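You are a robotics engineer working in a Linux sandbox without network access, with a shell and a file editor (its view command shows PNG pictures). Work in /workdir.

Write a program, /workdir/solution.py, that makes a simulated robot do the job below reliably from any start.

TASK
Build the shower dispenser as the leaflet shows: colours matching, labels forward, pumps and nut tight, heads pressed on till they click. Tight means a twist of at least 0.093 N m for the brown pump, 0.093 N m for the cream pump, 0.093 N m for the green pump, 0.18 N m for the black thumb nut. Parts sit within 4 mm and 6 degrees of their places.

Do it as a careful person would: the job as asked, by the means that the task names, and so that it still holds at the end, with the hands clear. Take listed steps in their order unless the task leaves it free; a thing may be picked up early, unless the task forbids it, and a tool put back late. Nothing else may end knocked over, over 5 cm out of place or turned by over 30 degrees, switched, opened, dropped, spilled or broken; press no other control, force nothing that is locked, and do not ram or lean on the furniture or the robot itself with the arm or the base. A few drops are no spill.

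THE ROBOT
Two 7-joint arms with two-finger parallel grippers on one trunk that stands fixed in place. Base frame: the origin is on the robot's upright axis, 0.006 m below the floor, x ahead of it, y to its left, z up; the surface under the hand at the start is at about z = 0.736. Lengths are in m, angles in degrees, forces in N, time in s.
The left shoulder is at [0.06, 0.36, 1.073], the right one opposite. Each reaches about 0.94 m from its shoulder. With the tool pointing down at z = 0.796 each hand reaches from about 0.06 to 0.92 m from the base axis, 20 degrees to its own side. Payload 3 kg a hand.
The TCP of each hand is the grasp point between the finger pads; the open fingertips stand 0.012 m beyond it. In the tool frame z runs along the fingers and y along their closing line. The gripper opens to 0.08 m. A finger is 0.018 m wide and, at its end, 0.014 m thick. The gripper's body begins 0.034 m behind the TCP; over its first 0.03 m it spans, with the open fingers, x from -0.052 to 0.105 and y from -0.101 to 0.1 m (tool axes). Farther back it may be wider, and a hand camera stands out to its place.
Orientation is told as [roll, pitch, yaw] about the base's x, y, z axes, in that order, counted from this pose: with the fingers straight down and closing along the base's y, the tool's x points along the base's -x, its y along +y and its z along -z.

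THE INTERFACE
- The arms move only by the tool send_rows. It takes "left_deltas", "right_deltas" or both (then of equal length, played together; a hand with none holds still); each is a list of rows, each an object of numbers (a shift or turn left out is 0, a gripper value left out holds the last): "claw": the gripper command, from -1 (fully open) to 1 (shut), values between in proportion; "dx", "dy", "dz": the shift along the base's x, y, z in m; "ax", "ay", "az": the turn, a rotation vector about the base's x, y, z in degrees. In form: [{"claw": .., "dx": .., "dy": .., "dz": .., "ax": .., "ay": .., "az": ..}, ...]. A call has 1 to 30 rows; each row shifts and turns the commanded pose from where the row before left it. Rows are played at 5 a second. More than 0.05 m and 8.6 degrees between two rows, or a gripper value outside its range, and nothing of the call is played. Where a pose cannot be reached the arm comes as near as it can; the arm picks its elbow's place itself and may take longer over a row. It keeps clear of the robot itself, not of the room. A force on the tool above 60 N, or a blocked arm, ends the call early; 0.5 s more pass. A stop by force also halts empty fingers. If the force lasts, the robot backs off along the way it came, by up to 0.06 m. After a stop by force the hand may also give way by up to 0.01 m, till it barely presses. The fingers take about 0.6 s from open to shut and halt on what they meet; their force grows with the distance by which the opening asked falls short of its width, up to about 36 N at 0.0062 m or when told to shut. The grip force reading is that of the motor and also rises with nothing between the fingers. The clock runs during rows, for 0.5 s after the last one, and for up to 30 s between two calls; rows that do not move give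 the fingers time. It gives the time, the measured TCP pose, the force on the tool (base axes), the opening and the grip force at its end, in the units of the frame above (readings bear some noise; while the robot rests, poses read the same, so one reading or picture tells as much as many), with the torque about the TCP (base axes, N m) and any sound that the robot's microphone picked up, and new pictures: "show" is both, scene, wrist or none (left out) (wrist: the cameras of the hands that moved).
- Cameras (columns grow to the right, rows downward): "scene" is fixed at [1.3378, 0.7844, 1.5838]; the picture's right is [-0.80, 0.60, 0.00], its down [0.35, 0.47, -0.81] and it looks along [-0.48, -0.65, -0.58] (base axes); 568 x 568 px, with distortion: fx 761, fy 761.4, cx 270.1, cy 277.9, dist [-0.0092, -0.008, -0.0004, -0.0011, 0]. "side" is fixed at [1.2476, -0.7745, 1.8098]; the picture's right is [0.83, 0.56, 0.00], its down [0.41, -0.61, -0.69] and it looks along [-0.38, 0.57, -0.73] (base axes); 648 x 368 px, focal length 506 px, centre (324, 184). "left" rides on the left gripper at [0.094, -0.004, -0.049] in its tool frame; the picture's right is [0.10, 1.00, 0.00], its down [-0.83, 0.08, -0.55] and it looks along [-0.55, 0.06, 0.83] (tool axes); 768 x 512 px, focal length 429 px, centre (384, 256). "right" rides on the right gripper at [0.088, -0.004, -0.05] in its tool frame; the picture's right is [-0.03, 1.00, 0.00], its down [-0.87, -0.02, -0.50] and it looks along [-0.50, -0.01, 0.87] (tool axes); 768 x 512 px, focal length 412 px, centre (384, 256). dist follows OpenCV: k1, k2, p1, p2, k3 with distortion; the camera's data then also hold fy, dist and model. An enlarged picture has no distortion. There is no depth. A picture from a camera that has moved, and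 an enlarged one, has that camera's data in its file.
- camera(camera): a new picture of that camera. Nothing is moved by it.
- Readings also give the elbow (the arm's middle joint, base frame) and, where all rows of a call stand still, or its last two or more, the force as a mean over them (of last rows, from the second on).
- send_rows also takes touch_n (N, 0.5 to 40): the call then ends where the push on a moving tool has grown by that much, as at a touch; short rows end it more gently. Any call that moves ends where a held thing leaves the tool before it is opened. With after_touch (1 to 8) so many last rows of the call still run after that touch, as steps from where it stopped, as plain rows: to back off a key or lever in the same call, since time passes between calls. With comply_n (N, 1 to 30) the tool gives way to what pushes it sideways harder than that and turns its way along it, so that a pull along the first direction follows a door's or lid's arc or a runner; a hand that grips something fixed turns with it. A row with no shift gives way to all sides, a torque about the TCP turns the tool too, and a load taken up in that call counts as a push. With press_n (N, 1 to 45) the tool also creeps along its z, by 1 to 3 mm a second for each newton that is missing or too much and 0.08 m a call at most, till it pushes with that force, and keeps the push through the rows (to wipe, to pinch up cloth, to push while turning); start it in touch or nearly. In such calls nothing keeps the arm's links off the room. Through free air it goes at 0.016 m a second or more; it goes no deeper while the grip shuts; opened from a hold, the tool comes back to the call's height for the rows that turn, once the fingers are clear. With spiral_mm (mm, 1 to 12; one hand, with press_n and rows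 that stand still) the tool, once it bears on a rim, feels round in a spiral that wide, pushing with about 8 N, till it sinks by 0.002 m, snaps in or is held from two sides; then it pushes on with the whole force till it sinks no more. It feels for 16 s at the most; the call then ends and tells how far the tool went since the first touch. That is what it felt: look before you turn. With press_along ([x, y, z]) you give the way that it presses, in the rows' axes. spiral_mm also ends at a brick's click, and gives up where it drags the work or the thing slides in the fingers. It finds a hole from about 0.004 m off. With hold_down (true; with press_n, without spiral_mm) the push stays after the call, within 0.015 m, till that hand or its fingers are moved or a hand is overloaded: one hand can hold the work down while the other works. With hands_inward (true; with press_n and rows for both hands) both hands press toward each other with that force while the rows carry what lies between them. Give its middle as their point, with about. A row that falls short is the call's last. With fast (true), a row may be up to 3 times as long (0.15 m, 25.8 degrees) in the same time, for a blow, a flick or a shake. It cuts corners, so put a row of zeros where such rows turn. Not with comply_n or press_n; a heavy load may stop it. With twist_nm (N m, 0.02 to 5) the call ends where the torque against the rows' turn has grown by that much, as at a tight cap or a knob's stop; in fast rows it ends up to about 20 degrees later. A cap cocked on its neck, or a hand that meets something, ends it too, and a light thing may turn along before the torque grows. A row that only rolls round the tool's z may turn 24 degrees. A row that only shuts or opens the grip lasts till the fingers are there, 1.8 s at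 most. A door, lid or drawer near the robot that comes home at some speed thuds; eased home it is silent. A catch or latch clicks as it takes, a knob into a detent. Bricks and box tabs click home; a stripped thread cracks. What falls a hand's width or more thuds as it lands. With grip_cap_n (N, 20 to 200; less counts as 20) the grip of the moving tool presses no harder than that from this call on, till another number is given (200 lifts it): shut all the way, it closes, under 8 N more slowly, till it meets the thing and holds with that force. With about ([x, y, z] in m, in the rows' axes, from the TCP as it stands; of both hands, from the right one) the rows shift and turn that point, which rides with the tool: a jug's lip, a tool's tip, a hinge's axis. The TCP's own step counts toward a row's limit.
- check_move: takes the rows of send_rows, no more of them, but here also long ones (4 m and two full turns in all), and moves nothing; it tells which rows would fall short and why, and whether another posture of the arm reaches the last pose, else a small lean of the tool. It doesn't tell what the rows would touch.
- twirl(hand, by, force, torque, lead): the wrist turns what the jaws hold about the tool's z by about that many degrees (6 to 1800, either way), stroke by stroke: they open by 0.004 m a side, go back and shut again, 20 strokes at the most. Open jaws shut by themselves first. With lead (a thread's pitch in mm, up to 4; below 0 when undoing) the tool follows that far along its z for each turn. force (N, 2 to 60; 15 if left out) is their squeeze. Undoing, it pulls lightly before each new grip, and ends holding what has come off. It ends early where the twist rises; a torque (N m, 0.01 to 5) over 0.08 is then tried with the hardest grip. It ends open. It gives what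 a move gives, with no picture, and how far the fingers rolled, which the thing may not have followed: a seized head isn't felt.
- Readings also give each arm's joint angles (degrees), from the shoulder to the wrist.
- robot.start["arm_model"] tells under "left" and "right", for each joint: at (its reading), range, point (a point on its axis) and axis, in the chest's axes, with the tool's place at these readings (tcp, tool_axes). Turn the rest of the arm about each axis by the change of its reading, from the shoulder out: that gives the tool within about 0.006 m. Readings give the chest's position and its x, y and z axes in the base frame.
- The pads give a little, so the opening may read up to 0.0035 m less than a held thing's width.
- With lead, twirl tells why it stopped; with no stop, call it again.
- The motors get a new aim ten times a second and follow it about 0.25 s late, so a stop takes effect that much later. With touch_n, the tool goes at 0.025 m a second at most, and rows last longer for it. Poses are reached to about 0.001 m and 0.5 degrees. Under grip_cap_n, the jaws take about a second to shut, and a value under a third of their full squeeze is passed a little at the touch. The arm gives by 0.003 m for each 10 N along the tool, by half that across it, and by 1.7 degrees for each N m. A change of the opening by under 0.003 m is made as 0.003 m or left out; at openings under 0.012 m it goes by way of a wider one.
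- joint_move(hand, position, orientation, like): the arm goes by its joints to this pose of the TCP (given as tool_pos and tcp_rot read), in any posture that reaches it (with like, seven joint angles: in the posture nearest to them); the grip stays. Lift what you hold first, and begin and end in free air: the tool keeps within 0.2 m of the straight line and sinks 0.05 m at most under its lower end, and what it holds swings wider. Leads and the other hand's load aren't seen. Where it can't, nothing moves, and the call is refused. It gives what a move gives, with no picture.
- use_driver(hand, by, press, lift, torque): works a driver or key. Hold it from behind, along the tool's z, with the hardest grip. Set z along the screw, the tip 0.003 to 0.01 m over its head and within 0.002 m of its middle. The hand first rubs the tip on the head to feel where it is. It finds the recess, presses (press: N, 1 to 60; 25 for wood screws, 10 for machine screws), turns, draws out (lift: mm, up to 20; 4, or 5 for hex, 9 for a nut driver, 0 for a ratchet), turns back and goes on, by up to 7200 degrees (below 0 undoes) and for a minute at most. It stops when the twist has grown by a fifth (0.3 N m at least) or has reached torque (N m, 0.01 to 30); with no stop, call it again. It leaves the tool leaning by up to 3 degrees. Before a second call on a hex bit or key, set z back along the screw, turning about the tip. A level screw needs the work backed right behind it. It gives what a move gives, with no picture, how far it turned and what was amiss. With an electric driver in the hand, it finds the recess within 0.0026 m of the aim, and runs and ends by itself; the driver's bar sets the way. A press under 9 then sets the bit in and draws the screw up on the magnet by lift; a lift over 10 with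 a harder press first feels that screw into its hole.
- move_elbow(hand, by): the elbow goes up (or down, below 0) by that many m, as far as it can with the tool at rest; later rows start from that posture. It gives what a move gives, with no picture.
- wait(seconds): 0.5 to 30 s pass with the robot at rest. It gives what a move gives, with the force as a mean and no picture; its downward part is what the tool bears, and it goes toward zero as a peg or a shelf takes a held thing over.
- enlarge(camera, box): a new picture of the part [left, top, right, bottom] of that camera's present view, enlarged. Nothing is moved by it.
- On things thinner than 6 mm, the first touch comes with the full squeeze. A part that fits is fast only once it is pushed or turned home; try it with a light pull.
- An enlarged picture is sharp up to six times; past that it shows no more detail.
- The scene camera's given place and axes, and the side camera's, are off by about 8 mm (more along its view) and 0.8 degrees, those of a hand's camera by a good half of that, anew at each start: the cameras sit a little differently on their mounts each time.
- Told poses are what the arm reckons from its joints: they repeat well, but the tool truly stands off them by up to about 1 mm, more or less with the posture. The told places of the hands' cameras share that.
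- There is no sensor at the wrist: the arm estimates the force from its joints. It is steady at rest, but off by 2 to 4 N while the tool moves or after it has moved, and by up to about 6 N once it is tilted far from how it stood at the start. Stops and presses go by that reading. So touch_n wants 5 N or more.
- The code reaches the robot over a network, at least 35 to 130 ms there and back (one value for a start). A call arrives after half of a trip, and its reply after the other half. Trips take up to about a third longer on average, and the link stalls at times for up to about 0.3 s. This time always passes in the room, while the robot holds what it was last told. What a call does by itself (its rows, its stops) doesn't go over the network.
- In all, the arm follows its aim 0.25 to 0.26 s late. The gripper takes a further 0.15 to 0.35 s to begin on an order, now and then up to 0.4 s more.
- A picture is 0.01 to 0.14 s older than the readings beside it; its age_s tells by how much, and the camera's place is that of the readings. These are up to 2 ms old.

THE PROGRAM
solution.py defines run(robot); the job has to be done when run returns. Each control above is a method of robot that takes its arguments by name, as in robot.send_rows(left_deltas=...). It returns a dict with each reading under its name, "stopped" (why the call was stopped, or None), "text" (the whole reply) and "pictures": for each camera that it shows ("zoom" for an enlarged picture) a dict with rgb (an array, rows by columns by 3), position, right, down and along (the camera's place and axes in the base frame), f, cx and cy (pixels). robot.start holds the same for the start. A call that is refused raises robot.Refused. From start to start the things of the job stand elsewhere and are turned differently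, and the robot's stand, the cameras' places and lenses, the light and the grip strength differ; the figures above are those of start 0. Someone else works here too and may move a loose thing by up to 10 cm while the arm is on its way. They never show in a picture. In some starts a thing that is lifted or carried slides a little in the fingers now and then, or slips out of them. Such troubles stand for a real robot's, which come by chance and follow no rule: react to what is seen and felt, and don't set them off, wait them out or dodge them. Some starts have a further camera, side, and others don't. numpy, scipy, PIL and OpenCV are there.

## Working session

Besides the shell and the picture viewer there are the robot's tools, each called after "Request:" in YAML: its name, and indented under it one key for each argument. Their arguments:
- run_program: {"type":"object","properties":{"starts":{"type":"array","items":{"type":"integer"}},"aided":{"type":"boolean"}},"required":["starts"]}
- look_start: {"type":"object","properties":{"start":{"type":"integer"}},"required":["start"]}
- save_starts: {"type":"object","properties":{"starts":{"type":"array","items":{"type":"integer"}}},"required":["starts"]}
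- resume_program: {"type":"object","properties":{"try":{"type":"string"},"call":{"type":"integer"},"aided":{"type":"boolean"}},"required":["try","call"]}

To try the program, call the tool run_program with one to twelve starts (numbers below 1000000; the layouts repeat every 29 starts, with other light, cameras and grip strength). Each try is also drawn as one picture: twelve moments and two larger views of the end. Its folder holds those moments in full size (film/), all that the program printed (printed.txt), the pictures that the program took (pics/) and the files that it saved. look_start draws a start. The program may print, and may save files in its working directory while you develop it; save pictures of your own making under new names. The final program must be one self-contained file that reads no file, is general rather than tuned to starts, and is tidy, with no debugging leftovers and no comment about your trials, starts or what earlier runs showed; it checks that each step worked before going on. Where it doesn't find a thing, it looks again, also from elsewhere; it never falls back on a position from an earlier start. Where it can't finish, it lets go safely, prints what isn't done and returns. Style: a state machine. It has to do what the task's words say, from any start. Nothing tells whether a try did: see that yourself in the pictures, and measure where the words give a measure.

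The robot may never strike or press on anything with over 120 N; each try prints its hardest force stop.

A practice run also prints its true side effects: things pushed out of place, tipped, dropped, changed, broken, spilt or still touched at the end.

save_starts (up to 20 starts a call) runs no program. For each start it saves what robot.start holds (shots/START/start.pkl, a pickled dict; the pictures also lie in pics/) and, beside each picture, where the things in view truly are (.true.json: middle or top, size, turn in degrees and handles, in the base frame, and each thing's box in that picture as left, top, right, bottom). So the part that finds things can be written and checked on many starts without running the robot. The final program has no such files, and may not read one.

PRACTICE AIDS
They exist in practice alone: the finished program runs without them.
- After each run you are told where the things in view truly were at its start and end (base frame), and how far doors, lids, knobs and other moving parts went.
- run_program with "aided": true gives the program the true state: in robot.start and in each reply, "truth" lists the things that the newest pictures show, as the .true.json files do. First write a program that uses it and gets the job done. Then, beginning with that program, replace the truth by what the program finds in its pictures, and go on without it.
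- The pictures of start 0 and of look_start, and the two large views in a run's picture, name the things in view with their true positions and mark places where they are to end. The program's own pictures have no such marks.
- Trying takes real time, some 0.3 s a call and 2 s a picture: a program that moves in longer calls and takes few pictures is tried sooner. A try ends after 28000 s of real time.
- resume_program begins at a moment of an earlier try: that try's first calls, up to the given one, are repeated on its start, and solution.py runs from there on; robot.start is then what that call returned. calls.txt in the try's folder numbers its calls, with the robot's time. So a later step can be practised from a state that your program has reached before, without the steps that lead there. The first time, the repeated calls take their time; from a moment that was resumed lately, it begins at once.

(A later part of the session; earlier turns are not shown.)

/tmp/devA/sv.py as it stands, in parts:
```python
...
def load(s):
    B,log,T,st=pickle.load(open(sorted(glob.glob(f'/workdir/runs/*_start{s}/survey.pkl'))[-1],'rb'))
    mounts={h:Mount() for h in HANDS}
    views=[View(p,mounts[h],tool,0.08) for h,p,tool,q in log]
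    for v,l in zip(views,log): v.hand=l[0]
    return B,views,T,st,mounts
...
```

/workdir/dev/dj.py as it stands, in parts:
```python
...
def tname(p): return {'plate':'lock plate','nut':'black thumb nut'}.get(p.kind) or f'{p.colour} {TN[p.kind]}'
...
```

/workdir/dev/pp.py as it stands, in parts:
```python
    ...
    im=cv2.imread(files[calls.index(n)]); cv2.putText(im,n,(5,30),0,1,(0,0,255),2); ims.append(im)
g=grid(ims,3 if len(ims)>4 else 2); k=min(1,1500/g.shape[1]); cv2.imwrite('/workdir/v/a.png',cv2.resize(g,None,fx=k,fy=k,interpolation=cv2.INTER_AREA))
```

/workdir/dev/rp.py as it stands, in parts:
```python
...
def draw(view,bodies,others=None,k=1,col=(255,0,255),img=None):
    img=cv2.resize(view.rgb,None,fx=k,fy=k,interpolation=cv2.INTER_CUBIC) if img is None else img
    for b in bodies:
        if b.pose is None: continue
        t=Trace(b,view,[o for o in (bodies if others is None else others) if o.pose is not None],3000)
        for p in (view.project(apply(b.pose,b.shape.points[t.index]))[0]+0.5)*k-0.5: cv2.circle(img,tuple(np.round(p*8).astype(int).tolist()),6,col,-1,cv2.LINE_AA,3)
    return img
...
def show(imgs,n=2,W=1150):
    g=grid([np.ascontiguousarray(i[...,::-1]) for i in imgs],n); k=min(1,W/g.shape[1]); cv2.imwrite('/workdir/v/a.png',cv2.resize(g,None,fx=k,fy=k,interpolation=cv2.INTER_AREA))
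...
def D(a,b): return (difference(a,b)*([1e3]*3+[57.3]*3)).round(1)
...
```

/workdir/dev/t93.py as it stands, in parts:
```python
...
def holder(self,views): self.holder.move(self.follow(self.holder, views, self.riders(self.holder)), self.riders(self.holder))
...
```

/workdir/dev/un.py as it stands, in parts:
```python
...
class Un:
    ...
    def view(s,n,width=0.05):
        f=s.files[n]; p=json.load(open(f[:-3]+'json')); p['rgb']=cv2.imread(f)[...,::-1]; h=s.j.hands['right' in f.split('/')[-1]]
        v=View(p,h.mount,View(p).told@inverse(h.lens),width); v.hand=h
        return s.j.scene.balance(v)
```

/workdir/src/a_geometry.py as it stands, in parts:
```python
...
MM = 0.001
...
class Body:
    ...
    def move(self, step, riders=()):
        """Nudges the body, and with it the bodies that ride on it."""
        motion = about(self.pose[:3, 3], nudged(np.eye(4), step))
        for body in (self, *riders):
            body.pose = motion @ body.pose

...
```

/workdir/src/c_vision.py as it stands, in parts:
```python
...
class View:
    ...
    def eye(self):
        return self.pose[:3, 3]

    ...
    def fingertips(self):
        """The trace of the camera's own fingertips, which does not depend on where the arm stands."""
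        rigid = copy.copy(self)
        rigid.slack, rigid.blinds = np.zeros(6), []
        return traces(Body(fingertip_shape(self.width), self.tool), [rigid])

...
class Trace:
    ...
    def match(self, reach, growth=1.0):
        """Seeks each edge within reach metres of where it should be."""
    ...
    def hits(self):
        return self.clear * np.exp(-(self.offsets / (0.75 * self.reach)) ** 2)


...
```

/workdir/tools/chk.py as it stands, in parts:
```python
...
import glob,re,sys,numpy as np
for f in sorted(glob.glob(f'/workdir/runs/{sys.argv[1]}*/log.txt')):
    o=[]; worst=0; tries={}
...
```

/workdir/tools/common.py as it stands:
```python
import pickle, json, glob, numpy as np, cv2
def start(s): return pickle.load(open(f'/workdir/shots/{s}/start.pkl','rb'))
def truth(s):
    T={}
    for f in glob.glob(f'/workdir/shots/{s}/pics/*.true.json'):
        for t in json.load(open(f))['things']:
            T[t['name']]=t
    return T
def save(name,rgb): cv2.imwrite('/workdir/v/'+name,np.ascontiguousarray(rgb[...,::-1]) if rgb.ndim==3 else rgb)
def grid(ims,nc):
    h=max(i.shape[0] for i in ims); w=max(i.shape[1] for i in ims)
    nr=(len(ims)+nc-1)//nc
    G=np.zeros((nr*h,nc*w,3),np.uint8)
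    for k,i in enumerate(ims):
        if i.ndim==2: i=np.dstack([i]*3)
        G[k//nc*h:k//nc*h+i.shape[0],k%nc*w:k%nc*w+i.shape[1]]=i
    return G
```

```bash
cd /workdir; cat tools/pat.py; cat dev/un.py; head -c 1500 runs/061_start5000/calls.txt; ls runs/061_start5000/film runs/061_start5000/pics | head -40
```

```text
# pat.py RUN [from to]: call pattern
import sys,glob,re
d=sorted(glob.glob(f'/workdir/runs/*{sys.argv[1]}'))[-1]
L=[l.split() for l in open(d+'/calls.txt')]
if len(sys.argv)>2: L=L[int(sys.argv[2]):int(sys.argv[3])]
o=''.join(f' C{l[0]} ' if l[3]=='camera' else {'send_rows':'r','joint_move':'j','twirl':'T'}.get(l[3],'?') for l in L)
if len(sys.argv)>2: print(o)
else:
    for m in re.finditer(r'(?<![Tr])r{13,}',o): print(sys.argv[1],o[m.start()-30:m.start()],len(m.group()),o[m.end():m.end()+50])
"""offline reconstruction of an unaided run (needs shots/START/start.pkl)"""
from rp import *
import json
class Un:
    Refused=KeyError
    def __init__(s,name):
        s.dir=d=sorted(glob.glob(f'/workdir/runs/*{name}'))[-1]; s.start=pickle.load(open(f'/workdir/shots/{d.split("start")[-1]}/start.pkl','rb'))
        files=sorted((f for f in glob.glob(d+'/pics/*.png') if not f.split('/')[-1].startswith('000_')),key=lambda f:int(f.split('/')[-1].split('_')[0]))
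        s.calls=[int(l.split()[0]) for l in open(d+'/calls.txt') if l.split()[3]=='camera']; s.files=dict(zip(s.calls,files)); s.j=j=Job(s); S=j.scene
        board=find_board([View(p) for p in s.start['pictures'].values()]); vs=[s.view(n) for n in s.calls[:12]]
        S.furnish(*find_fixture(board,vs[:8])); vs=[S.balance(v) for v in vs]
        S.leaflet,S.basket=find_leaflet(S.table,vs),find_basket(S.table,vs)
        for p in S.parts.values(): S.find(p,vs)
    def view(s,n,width=0.05):
        f=s.files[n]; p=json.load(open(f[:-3]+'json')); p['rgb']=cv2.imread(f)[...,::-1]; h=s.j.hands['right' in f.split('/')[-1]]
        v=View(p,h.mount,View(p).told@inverse(h.lens),width); v.hand=h
        return s.j.scene.balance(v)
1 1.2 s send_rows
2 2.7 s send_rows
3 4.7 s joint_move
4 7.0 s joint_move
5 8.6 s joint_move
6 11.8 s joint_move
7 11.9 s camera
8 14.1 s joint_move
9 14.2 s camera
10 17.9 s joint_move
11 20.8 s joint_move
12 20.9 s camera
13 22.6 s joint_move
14 22.7 s camera
15 25.4 s joint_move
16 27.9 s joint_move
17 30.5 s joint_move
18 30.6 s camera
19 32.1 s joint_move
20 32.2 s camera
21 36.0 s joint_move
22 39.0 s joint_move
23 39.1 s camera
24 41.4 s joint_move
25 41.5 s camera
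26 44.8 s joint_move
27 47.4 s joint_move
28 53.1 s joint_move
29 55.3 s joint_move
30 55.4 s camera
31 57.9 s joint_move
32 60.4 s joint_move
33 60.5 s camera
34 63.1 s joint_move
35 65.6 s joint_move
36 67.9 s joint_move
37 68.0 s camera
38 70.8 s joint_move
39 73.5 s joint_move
40 73.7 s camera
41 76.0 s joint_move
42 107.5 s joint_move
43 109.9 s joint_move
44 110.0 s camera
45 114.8 s joint_move
46 115.0 s camera
47 119.6 s send_rows
48 122.4 s joint_move
49 125.0 s joint_move
50 126.0 s send_rows
51 126.1 s camera
52 129.0 s send_rows
53 130.5 s send_rows
54 131.5 s send_rows
55 134.1 s send_rows
56 134.2 s camera
57 137.2 s joint_move
58 138.4 s joint_move
59 139.7 s joint_move
60 141.0 s joint_move
61 142.3 s joint_move
62 143.5 s joint_move
63 144.7 s joint_move
64 145.9 s joint_move
65 147.1 s joint_move
66 148.2 s joint_move
67 148.3 s camera
68 150.1 s send_rows
69 154.9 s send_rows
70 156.4 s send_rows
71 159.0 s send_rows
72 160.5 s joint_move
73 160.7 s camera
74 163.6 s joint_move
75 166.1 s runs/061_start5000/film:
00_0s.png
01_41s.png
02_115s.png
03_164s.png
04_230s.png
05_331s.png
06_590s.png
07_913s.png
08_1127s.png
09_1348s.png
10_1663s.png
11_1891s.png

runs/061_start5000/pics:
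000_left.json
000_left.png
000_right.json
000_right.png
000_scene.json
000_scene.png
000_side.json
000_side.png
008_left.json
008_left.png
011_left.json
011_left.png
015_left.json
015_left.png
017_left.json
017_left.png
022_right.json
022_right.png
024_right.json
024_right.png
028_right.json
028_right.png
031_right.json
031_right.png
038_left.json
```

```bash
cd /workdir; cat > tools/ends.py <<'EOF'
# ends.py NNN: last two hand pictures of each try
import glob,sys,cv2,numpy as np
T=[]
for d in sorted(glob.glob(f'/workdir/runs/{sys.argv[1]}*')):
    fs=sorted(glob.glob(d+'/pics/*.png'),key=lambda f:int(f.split('/')[-1].split('_')[0]))[-2:]
    for f in fs:
        im=cv2.imread(f)[60:500,130:640]; im=cv2.resize(im,(440,380),interpolation=cv2.INTER_AREA)
        cv2.putText(im,d.split('start')[-1],(5,20),0,0.7,(0,0,255),2); T.append(im)
while len(T)%4: T.append(0*T[0])
cv2.imwrite('/workdir/v/a.png',np.vstack([np.hstack(T[k:k+4]) for k in range(0,len(T),4)]))
EOF
python tools/ends.py 061; for s in 5000 5001 5002 5006; do python tools/pat.py 061_start$s; done
```

```text
061_start5000 rrr C155 jjjjjjjjjjjjjjj C171  22  C194 rrrjjj C201 jj C204 jjr C208 rTrrrrrrrrrrrj 
061_start5001 rrr C227 jjjjjjjjjjjjjjj C243  22  C266 jjjjjj C273 rrrrrrrrrrrrrrrrrrrrrrrrrrrrrrrr
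061_start5001 rrrrrrrrrrrr C266 jjjjjj C273  58  C332 jjjjjjjjjjjjjjjjjjj C352 rrrrj C358 jj C361 
061_start5002 jjj C568 jjjjj C574 jjjj C579  22  C602 jj C605 jjjjjj C612 jjjjjj C619 rrrrrrrrrrrr
061_start5002  C605 jjjjjj C612 jjjjjj C619  28 jr C650 rTTTTrrrrrrrrrrrj C668 jj C671 j C673 jjjj
061_start5006  jjjjjjjjjjjjjjjjjjjjjjj C226  22  C249 jjjjjjj C257 rrrrjjj C265 jj C268 jr C271 rr
```

View /workdir/v/a.png

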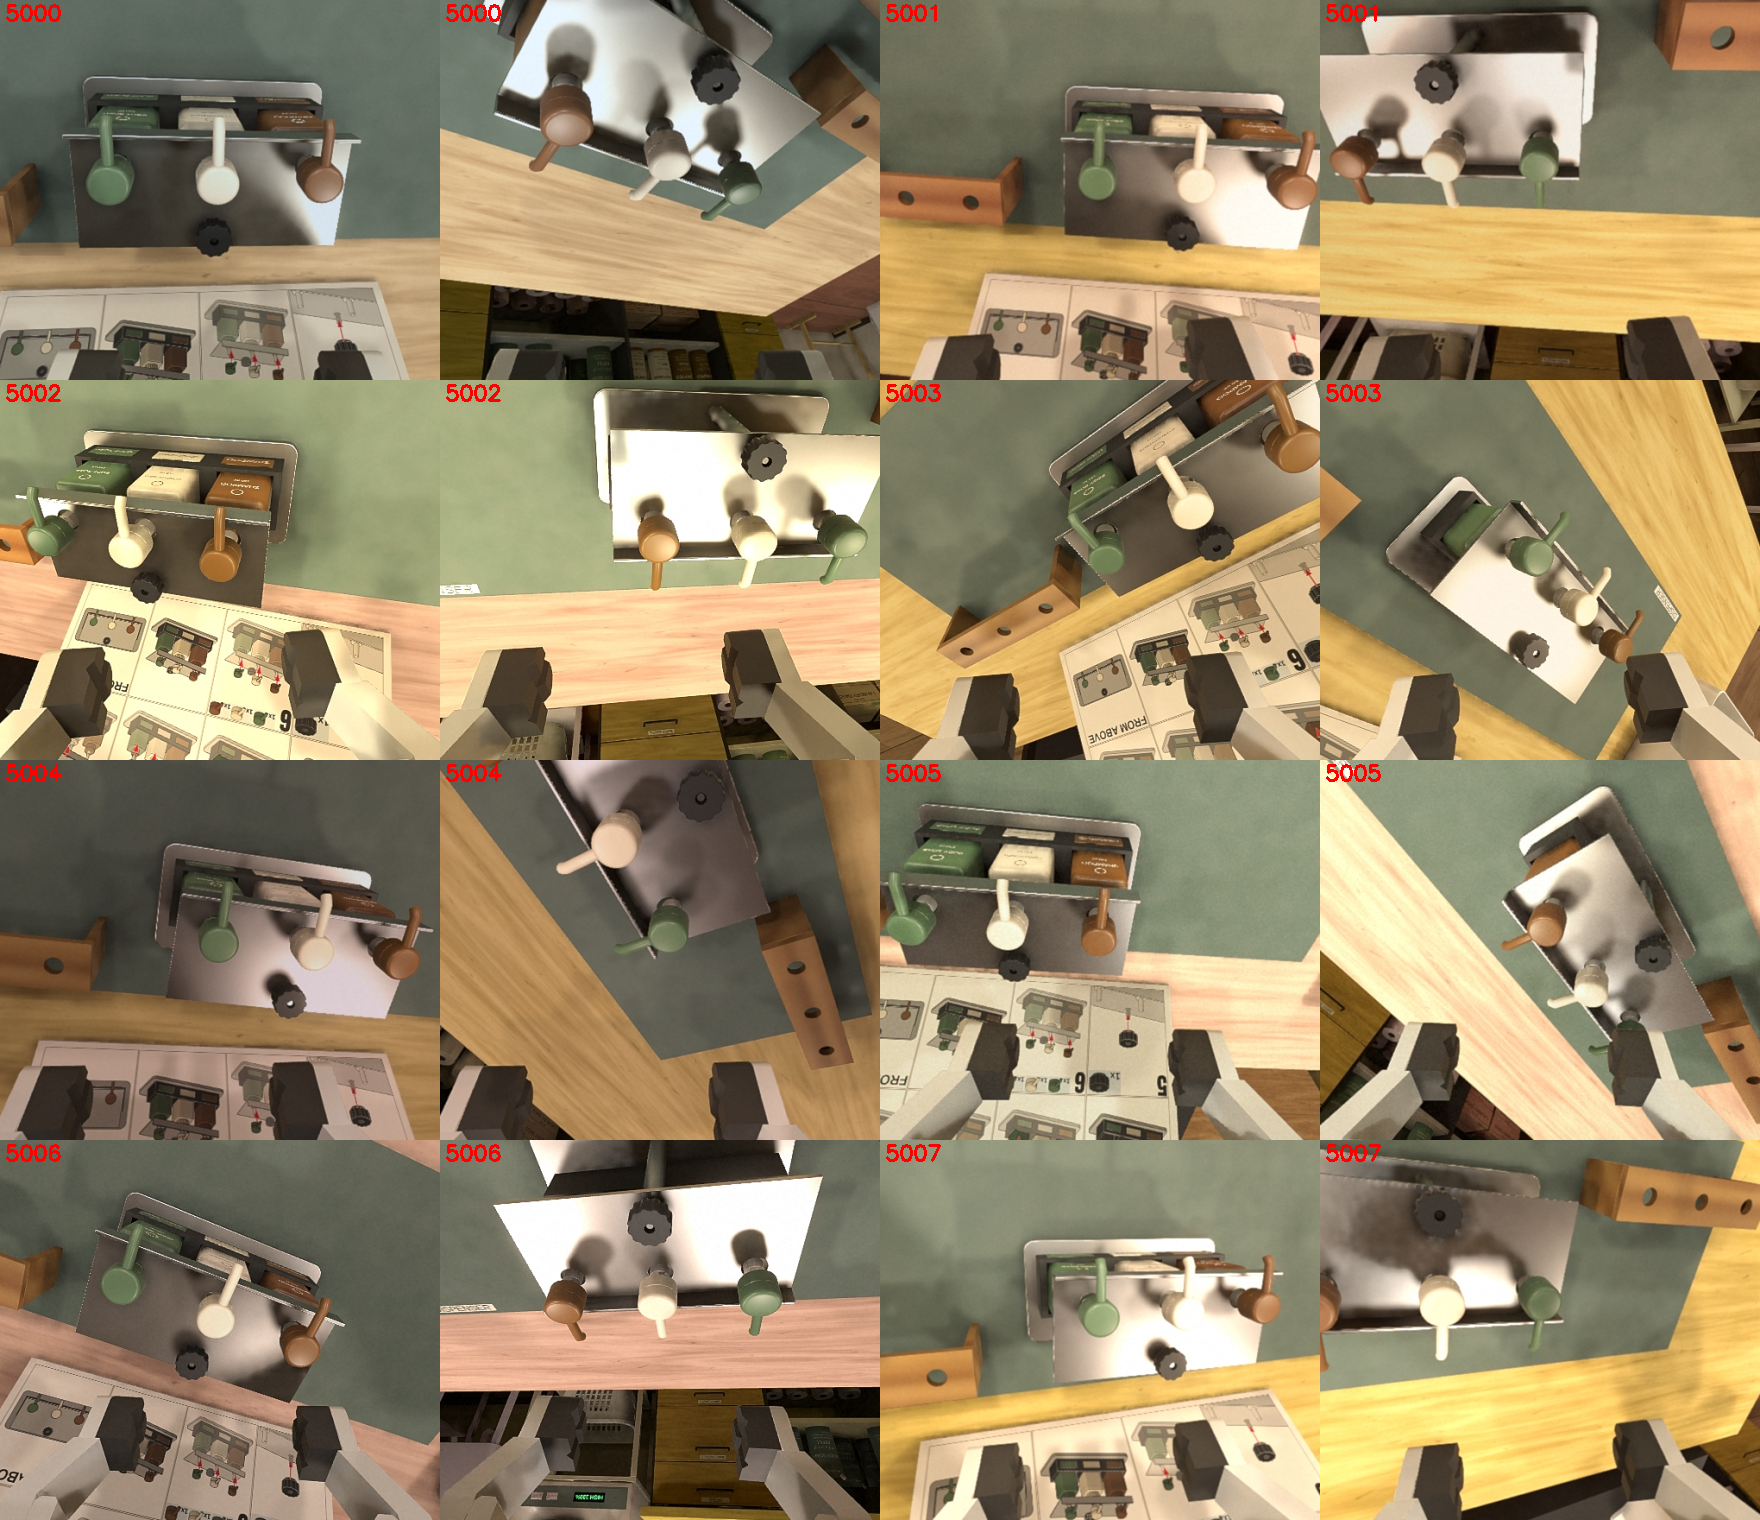

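```bash
cd /workdir/dev; cat pp.py; python pp.py 061_start5000 171 194 && cp ../v/a.png ../v/b1.png; python pp.py 061_start5001 243 266 273 332 && cp ../v/a.png ../v/b2.png; python pp.py 061_start5006 226 249  && cp ../v/a.png ../v/b3.png; python -c "
import cv2,numpy as np
I=[cv2.imread(f'/workdir/v/b{k}.png') for k in (1,2,3)]; print([i.shape for i in I]); w=max(i.shape[1] for i in I)
cv2.imwrite('/workdir/v/a.png',np.vstack([np.pad(i,((0,0),(0,w-i.shape[1]),(0,0))) for i in I]))"
```

```text
# pp.py RUN call...: the pictures of these camera calls -> v/a.png
import sys,glob,cv2,numpy as np
sys.path[:0]=['/workdir/tools']
from common import grid
d=sorted(glob.glob(f'/workdir/runs/*{sys.argv[1]}'))[-1]; ims=[]
files=sorted((f for f in glob.glob(d+'/pics/*.png') if not f.split('/')[-1].startswith('000_')),key=lambda f:int(f.split('/')[-1].split('_')[0]))
calls=[l.split()[0] for l in open(d+'/calls.txt') if l.split()[3]=='camera']
for n in sys.argv[2:]:
    im=cv2.imread(files[calls.index(n)]); cv2.putText(im,n,(5,30),0,1,(0,0,255),2); ims.append(im)
g=grid(ims,3 if len(ims)>4 else 2); k=min(1,1500/g.shape[1]); cv2.imwrite('/workdir/v/a.png',cv2.resize(g,None,fx=k,fy=k,interpolation=cv2.INTER_AREA))
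[(500, 1500, 3), (1000, 1500, 3), (500, 1500, 3)]
```

View /workdir/v/a.png

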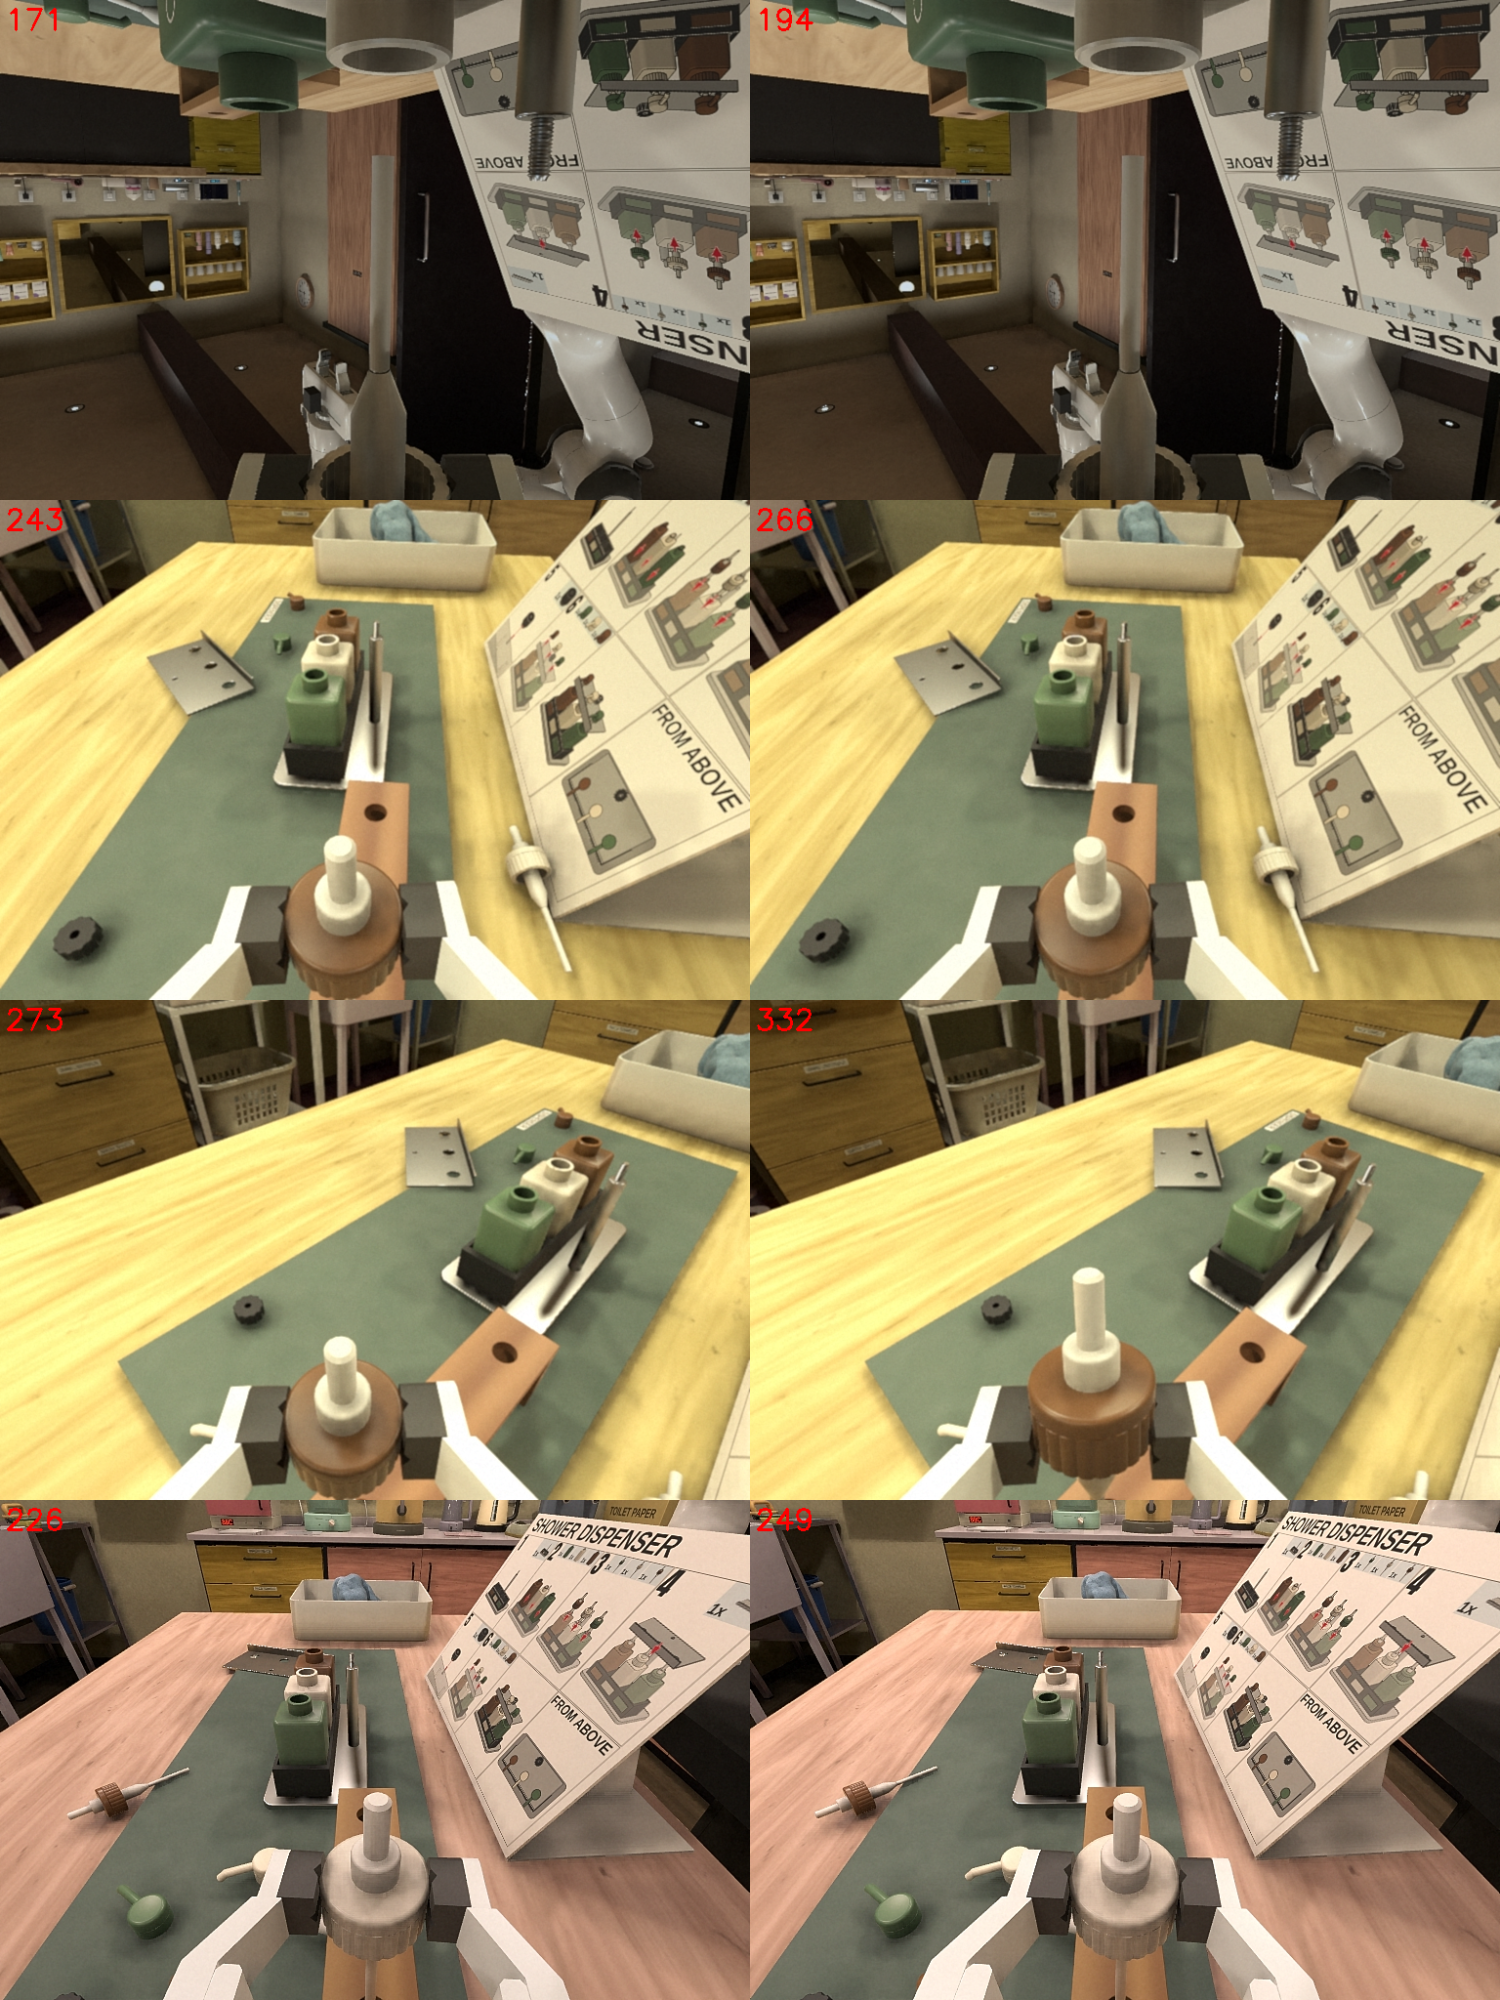

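```bash
cd /workdir; f(){ awk -v a=$2 -v b=$3 'NR>=a&&NR<=b{printf "%s:%.1f%s ",$1,$2-p,substr($4,1,1)} {p=$2} END{print "\n"}' runs/061_start$1/calls.txt; }; f 5000 171 210; f 5001 243 360; f 5006 226 265; f 5002 579 650; grep -c "does not go into" runs/04[4-9]*/printed.txt runs/05[2-9]*/log.txt runs/060*/log.txt | grep -v ":0"; ls -d runs/04[4-9]* runs/05[2-9]* runs/060* | wc -l
```

```text
171:0.1c 172:2.0s 173:6.5s 174:0.8s 175:0.9s 176:1.4s 177:0.8s 178:0.8s 179:1.4s 180:0.9s 181:0.8s 182:1.3s 183:0.8s 184:0.9s 185:1.3s 186:0.9s 187:0.8s 188:1.4s 189:0.8s 190:0.8s 191:1.4s 192:0.8s 193:3.8s 194:0.2c 195:6.9s 196:1.5s 197:3.9s 198:10.7j 199:1.4j 200:1.3j 201:0.1c 202:1.9j 203:1.5j 204:0.1c 205:4.4j 206:2.4j 207:1.5s 208:0.1c 209:2.7s 210:70.3t 

243:0.0c 244:1.9s 245:2.8s 246:0.8s 247:0.7s 248:1.2s 249:0.8s 250:0.7s 251:4.5s 252:0.7s 253:0.8s 254:1.1s 255:0.7s 256:0.8s 257:1.2s 258:0.7s 259:0.8s 260:1.3s 261:0.7s 262:0.8s 263:1.1s 264:0.8s 265:3.4s 266:0.0c 267:3.2j 268:1.0j 269:1.0j 270:0.9j 271:1.0j 272:1.0j 273:0.0c 274:1.8s 275:2.9s 276:0.8s 277:0.8s 278:1.2s 279:0.7s 280:0.8s 281:1.2s 282:0.7s 283:0.8s 284:1.2s 285:0.8s 286:0.7s 287:1.2s 288:0.8s 289:0.7s 290:2.6s 291:0.8s 292:0.7s 293:1.1s 294:0.8s 295:0.7s 296:1.3s 297:0.8s 298:0.7s 299:1.2s 300:0.8s 301:0.7s 302:1.3s 303:0.7s 304:0.8s 305:1.2s 306:0.8s 307:0.8s 308:1.2s 309:0.7s 310:0.8s 311:1.2s 312:0.7s 313:0.8s 314:1.2s 315:0.7s 316:0.8s 317:1.3s 318:0.8s 319:0.7s 320:1.3s 321:0.7s 322:0.8s 323:1.3s 324:0.7s 325:0.8s 326:1.2s 327:0.8s 328:0.7s 329:1.3s 330:0.7s 331:2.1s 332:0.0c 333:4.3j 334:0.9j 335:0.9j 336:0.8j 337:0.9j 338:0.9j 339:0.9j 340:0.8j 341:0.9j 342:0.9j 343:0.9j 344:0.9j 345:0.9j 346:1.0j 347:0.9j 348:0.8j 349:0.9j 350:1.0j 351:0.8j 352:0.1c 353:1.2s 354:2.8s 355:1.4s 356:2.5s 357:2.1j 358:0.0c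 359:3.5j 360:3.2j 

226:0.1c 227:2.1s 228:5.8s 229:0.8s 230:0.8s 231:1.1s 232:0.8s 233:0.8s 234:1.7s 235:0.8s 236:0.8s 237:1.1s 238:0.8s 239:0.8s 240:1.3s 241:0.8s 242:0.8s 243:1.3s 244:0.9s 245:0.8s 246:1.3s 247:0.8s 248:3.3s 249:0.1c 250:3.4j 251:1.0j 252:1.1j 253:1.1j 254:1.0j 255:1.0j 256:1.1j 257:0.1c 258:2.1s 259:6.6s 260:1.4s 261:2.6s 262:1.7j 263:1.7j 264:1.7j 265:0.1c 

579:0.0c 580:1.3s 581:2.4s 582:0.7s 583:0.8s 584:1.3s 585:0.8s 586:0.7s 587:1.3s 588:0.8s 589:0.7s 590:1.3s 591:0.8s 592:0.7s 593:1.4s 594:0.7s 595:0.8s 596:1.3s 597:0.7s 598:0.8s 599:1.3s 600:0.8s 601:1.1s 602:0.1c 603:2.1j 604:1.4j 605:0.0c 606:2.1j 607:1.1j 608:1.2j 609:1.1j 610:1.1j 611:1.1j 612:0.1c 613:2.1j 614:1.1j 615:1.0j 616:1.2j 617:1.1j 618:1.1j 619:0.1c 620:1.4s 621:2.3s 622:0.8s 623:0.7s 624:1.2s 625:0.8s 626:0.7s 627:1.1s 628:0.8s 629:0.8s 630:1.3s 631:0.7s 632:0.8s 633:1.3s 634:0.8s 635:0.7s 636:1.3s 637:0.7s 638:0.8s 639:1.3s 640:0.7s 641:0.8s 642:1.3s 643:0.8s 644:0.7s 645:1.5s 646:1.6s 647:2.6s 648:0.9j 649:1.4s 650:0.0c 

runs/044_start1022/printed.txt:2
runs/045_start1029/printed.txt:1
runs/046_start1031/printed.txt:9
runs/046_start1034/printed.txt:1
runs/048_start1041/printed.txt:1
runs/049_start2000/printed.txt:1
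runs/049_start2001/printed.txt:1
runs/052_start2013/log.txt:2
runs/052_start2016/log.txt:1
55
```

```bash
cd /workdir; cmp solution.py final_v3.py && echo same; ls RESUME* WRONGLABEL SURVEY STOP 2>/dev/null; ls shots | tr '\n' ' ' | tail -c 300; cat dev/rp.py
```

```text
same
 3047 3048 3049 3050 3051 3052 3053 3054 3055 3056 3057 3058 3059 3060 3061 3062 3063 3064 3065 3066 3067 3068 3069 3070 3071 3072 3073 3074 3075 3076 3077 3078 3079 3080 3081 3082 3083 3084 3085 3086 3087 3088 3089 3090 3091 3092 3093 3094 3095 3096 3097 3098 31 32 33 34 35 36 37 38 39 4 5 6 7 8 9 """offline replay of a dev run's snapshots and pictures"""
import sys,pickle,glob,time; sys.path[:0]=['/workdir/src','/workdir/tools']
import numpy; numpy.set_printoptions(suppress=True,legacy='1.25',linewidth=200)
from g_job import *
from common import grid
TN={'bottle':'dispenser bottle','pump':'pump','head':'pump head'}
def tname(p): return {'plate':'lock plate','nut':'black thumb nut'}.get(p.kind) or f'{p.colour} {TN[p.kind]}'
class Run:
    def __init__(s,name):
        s.dir=sorted(glob.glob(f'/workdir/runs/*{name}'))[-1]; s.start,s.snaps,s.shots=pickle.load(open(s.dir+'/snaps.pkl','rb')); s.Refused=KeyError
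        s.files=sorted((f for f in glob.glob(s.dir+'/pics/*.png') if not f.split('/')[-1].startswith('000_')),key=lambda f:int(f.split('/')[-1].split('_')[0])); s.j=None
    def job(s,k):
        d=s.snaps[k][1]
        if s.j is None:
            s.j=j=Job(s); S=j.scene; S.furnish(Body(None,d['fix']),d['unit']/MM)
            S.leaflet,S.basket,*_=[Body(Shape([c/MM for c in so],spacing=8,grain=5),p) for so,p in d['furn']]+[None]
        j=s.j; S=j.scene; S.fixture.pose,S.holder.pose,S.table,S.order,S.mishaps=d['fix'],d['holder'],d['table'],d['order'],list(d['mishaps'])
        for key,p in S.parts.items(): p.__dict__.update(d['parts'][key])
        for h,e in zip(j.hands,d['hands']):
            h.mount.__dict__.update(e['mount']); h.illusion=e.get('illusion'); h.pose,h.aim,h.posture,h.width,h.hold=(e[a] for a in('pose','aim','posture','width','hold')); h.grip=e['grip'] and Grips(**e['grip']); h.load=e['load'] and S.parts[e['load']]
        j.part=d['part'] and S.parts[d['part']]
        return j
    def views(s,k):
        j=s.job(max(k,1)); out=[]
        for f,sh in zip(s.files,s.shots):
            if sh['k']==k:
                T=sh['told']; h=j.hands[HANDS.index(sh['hand'])]
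                v=View(dict(rgb=cv2.imread(f)[...,::-1],f=sh['f'],cx=384,cy=256,right=T[:3,0],down=T[:3,1],along=T[:3,2],position=T[:3,3]),h.mount,sh['tool'],sh['width']); v.truth=sh['truth']; v.hand=h
                out.append(j.scene.balance(v))
        return out
def draw(view,bodies,others=None,k=1,col=(255,0,255),img=None):
    img=cv2.resize(view.rgb,None,fx=k,fy=k,interpolation=cv2.INTER_CUBIC) if img is None else img
    for b in bodies:
        if b.pose is None: continue
        t=Trace(b,view,[o for o in (bodies if others is None else others) if o.pose is not None],3000)
        for p in (view.project(apply(b.pose,b.shape.points[t.index]))[0]+0.5)*k-0.5: cv2.circle(img,tuple(np.round(p*8).astype(int).tolist()),6,col,-1,cv2.LINE_AA,3)
    return img
def crop(img,view,point,half,k=1):
    c=np.clip(view.project(point)[0],half,view.size-half).astype(int)*k; return img[c[1]-half*k:c[1]+half*k,c[0]-half*k:c[0]+half*k]
def show(imgs,n=2,W=1150):
    g=grid([np.ascontiguousarray(i[...,::-1]) for i in imgs],n); k=min(1,W/g.shape[1]); cv2.imwrite('/workdir/v/a.png',cv2.resize(g,None,fx=k,fy=k,interpolation=cv2.INTER_AREA))
def err(p,v): t=v.truth[tname(p)]; return ((p.middle-t['centre'])/MM).round(1),round(wrap(heading(p.pose[:3,0])-t['yaw']),1),tilt(p.pose).round(1),t.get('tilt')
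def D(a,b): return (difference(a,b)*([1e3]*3+[57.3]*3)).round(1)
if __name__=='__main__':
    R=Run(sys.argv[1]); out=[]
    for k in map(int,sys.argv[2:]):
        vs=R.views(k); j=R.job(min(k+1,len(R.snaps)-1))
        for v in vs:
            if v.hand.load: v.hand.load.pose=v.tool@v.hand.hold
            out.append(draw(v,j.scene.bodies()))
    show(out)
```

Request:
save_starts:
  starts: [5000,5001,5002,5006]

```text
shots/5000: start.pkl, pics/000_scene.true.json, pics/000_right.true.json, pics/000_left.true.json, pics/000_side.true.json
shots/5001: start.pkl, pics/000_scene.true.json, pics/000_right.true.json, pics/000_left.true.json, pics/000_side.true.json
shots/5002: start.pkl, pics/000_scene.true.json, pics/000_right.true.json, pics/000_left.true.json, pics/000_side.true.json
shots/5006: start.pkl, pics/000_scene.true.json, pics/000_right.true.json, pics/000_left.true.json, pics/000_side.true.json
```

```bash
cd /workdir/dev; cat > t100.py <<'EOF'
from un import *
ims=[]
for st,calls in [(5000,[171]),(5001,[243]),(5002,[579]),(5006,[226])][int(sys.argv[1])::2]:
    U=Un(f'061_start{st}'); S=U.j.scene
    T={}
    for f in glob.glob(f'/workdir/shots/{st}/pics/*.true.json'):
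        d=json.load(open(f)); d=d if isinstance(d,list) else d.get('things',d)
        for t in d: T[t['name']]=t
    print(st,'scale %.3f'%(S.unit/MM),'holder',((S.holder.middle-T['dispenser holder']['centre'])/MM).round(1),[D(np.eye(4),h.mount.pose) for h in U.j.hands])
    print('   ',[((p.middle-T[tname(p)]['centre'])/MM).round(1) for p in S.parts.values() if p.pose is not None and tname(p) in T and p.kind!='pump'])
    for n in (U.calls[0],U.calls[4]):
        v=U.view(n); t=v.fingertips()
        if t: print('   tips',v.hand.name,t[0].match(0.7*MM).hits.mean().round(2)); ims.append(draw(t[0].view,[t[0].body]))
    for n in calls: ims.append(draw(U.view(n,0.028),S.furniture))
show(ims,3,1800); import shutil; shutil.move('/workdir/v/a.png',f'/workdir/v/c{sys.argv[1]}.png')
EOF
export OPENBLAS_NUM_THREADS=1; python t100.py 0; python t100.py 1
```

```text
5000 scale 0.990 holder [-0.5 -0.6  1.2] [array([-5.4, -6. ,  4.3,  0.1,  0.3, -0.6]), array([-5. ,  1.4, -3.6,  0.2, -0. , -0.5])]
    [array([-0.2, -0.7,  0.5]), array([-0.6, -0.9,  1.3]), array([-1. , -0.4,  1.3]), array([-1.1, -1. ,  1.3]), array([-0.7, -0.7,  1.4]), array([-1.3, -0.3,  1.1]), array([-1.2, -1.5,  1.1]), array([-1.6, -1. ,  1.1])]
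   tips left 0.96
   tips right 0.95
5002 scale 1.048 holder [ 0.7 -0.1  0.7] [array([-5. , -2.2,  6.4,  0.1, -0.1,  0.4]), array([ 1.3, -0.3,  2.3, -0.2, -0.2,  0.3])]
    [array([-0.3, -0.4,  1.1]), array([ 0. , -0.2,  1.1]), array([ 0.1, -0.4,  1.1]), array([ 1.5, -0.3,  0.9]), array([ 0.7, -0.3,  0.8]), array([ 1.5, -0.3,  0.8]), array([ 2.1,  1.6, -4. ])]
   tips left 0.92
   tips right 0.91
5001 scale 0.986 holder [-0.3  0.4  0.1] [array([ -0.8,   1.3, -11.2,  -0.1,   0.7,   0.7]), array([-2.7,  1.5,  5.7,  0. , -0.2, -0.1])]
    [array([ 0.4, -0.1,  0.7]), array([0. , 0.2, 0.3]), array([ 0.8, -0.6, -0.4]), array([-0.3,  0.3,  0.3]), array([0.4, 0.2, 0.5]), array([ 0.5, -0.2,  0.2]), array([-0.1,  0.8,  0.2]), array([ 0.1,  0. , -0.4])]
   tips left 0.95
   tips right 0.96
5006 scale 1.063 holder [-0.1  0.2  0.4] [array([ 5.4,  5.5, -8.6, -0.4, -0.3, -0. ]), array([-1.2, -4.3,  5.9, -0.2, -0.3,  0.1])]
    [array([0.1, 0.4, 0.9]), array([-0.1,  0.3,  0.6]), array([ 0.5, -0.2,  0.6]), array([-0.7, -0.1,  0.6]), array([-0.8, -0.7,  0.8]), array([-0.7, -0.3,  0.7]), array([-0.7, -0.5,  0.7]), array([-0.3,  0.4,  0.7])]
   tips left 0.89
   tips right 0.96
```

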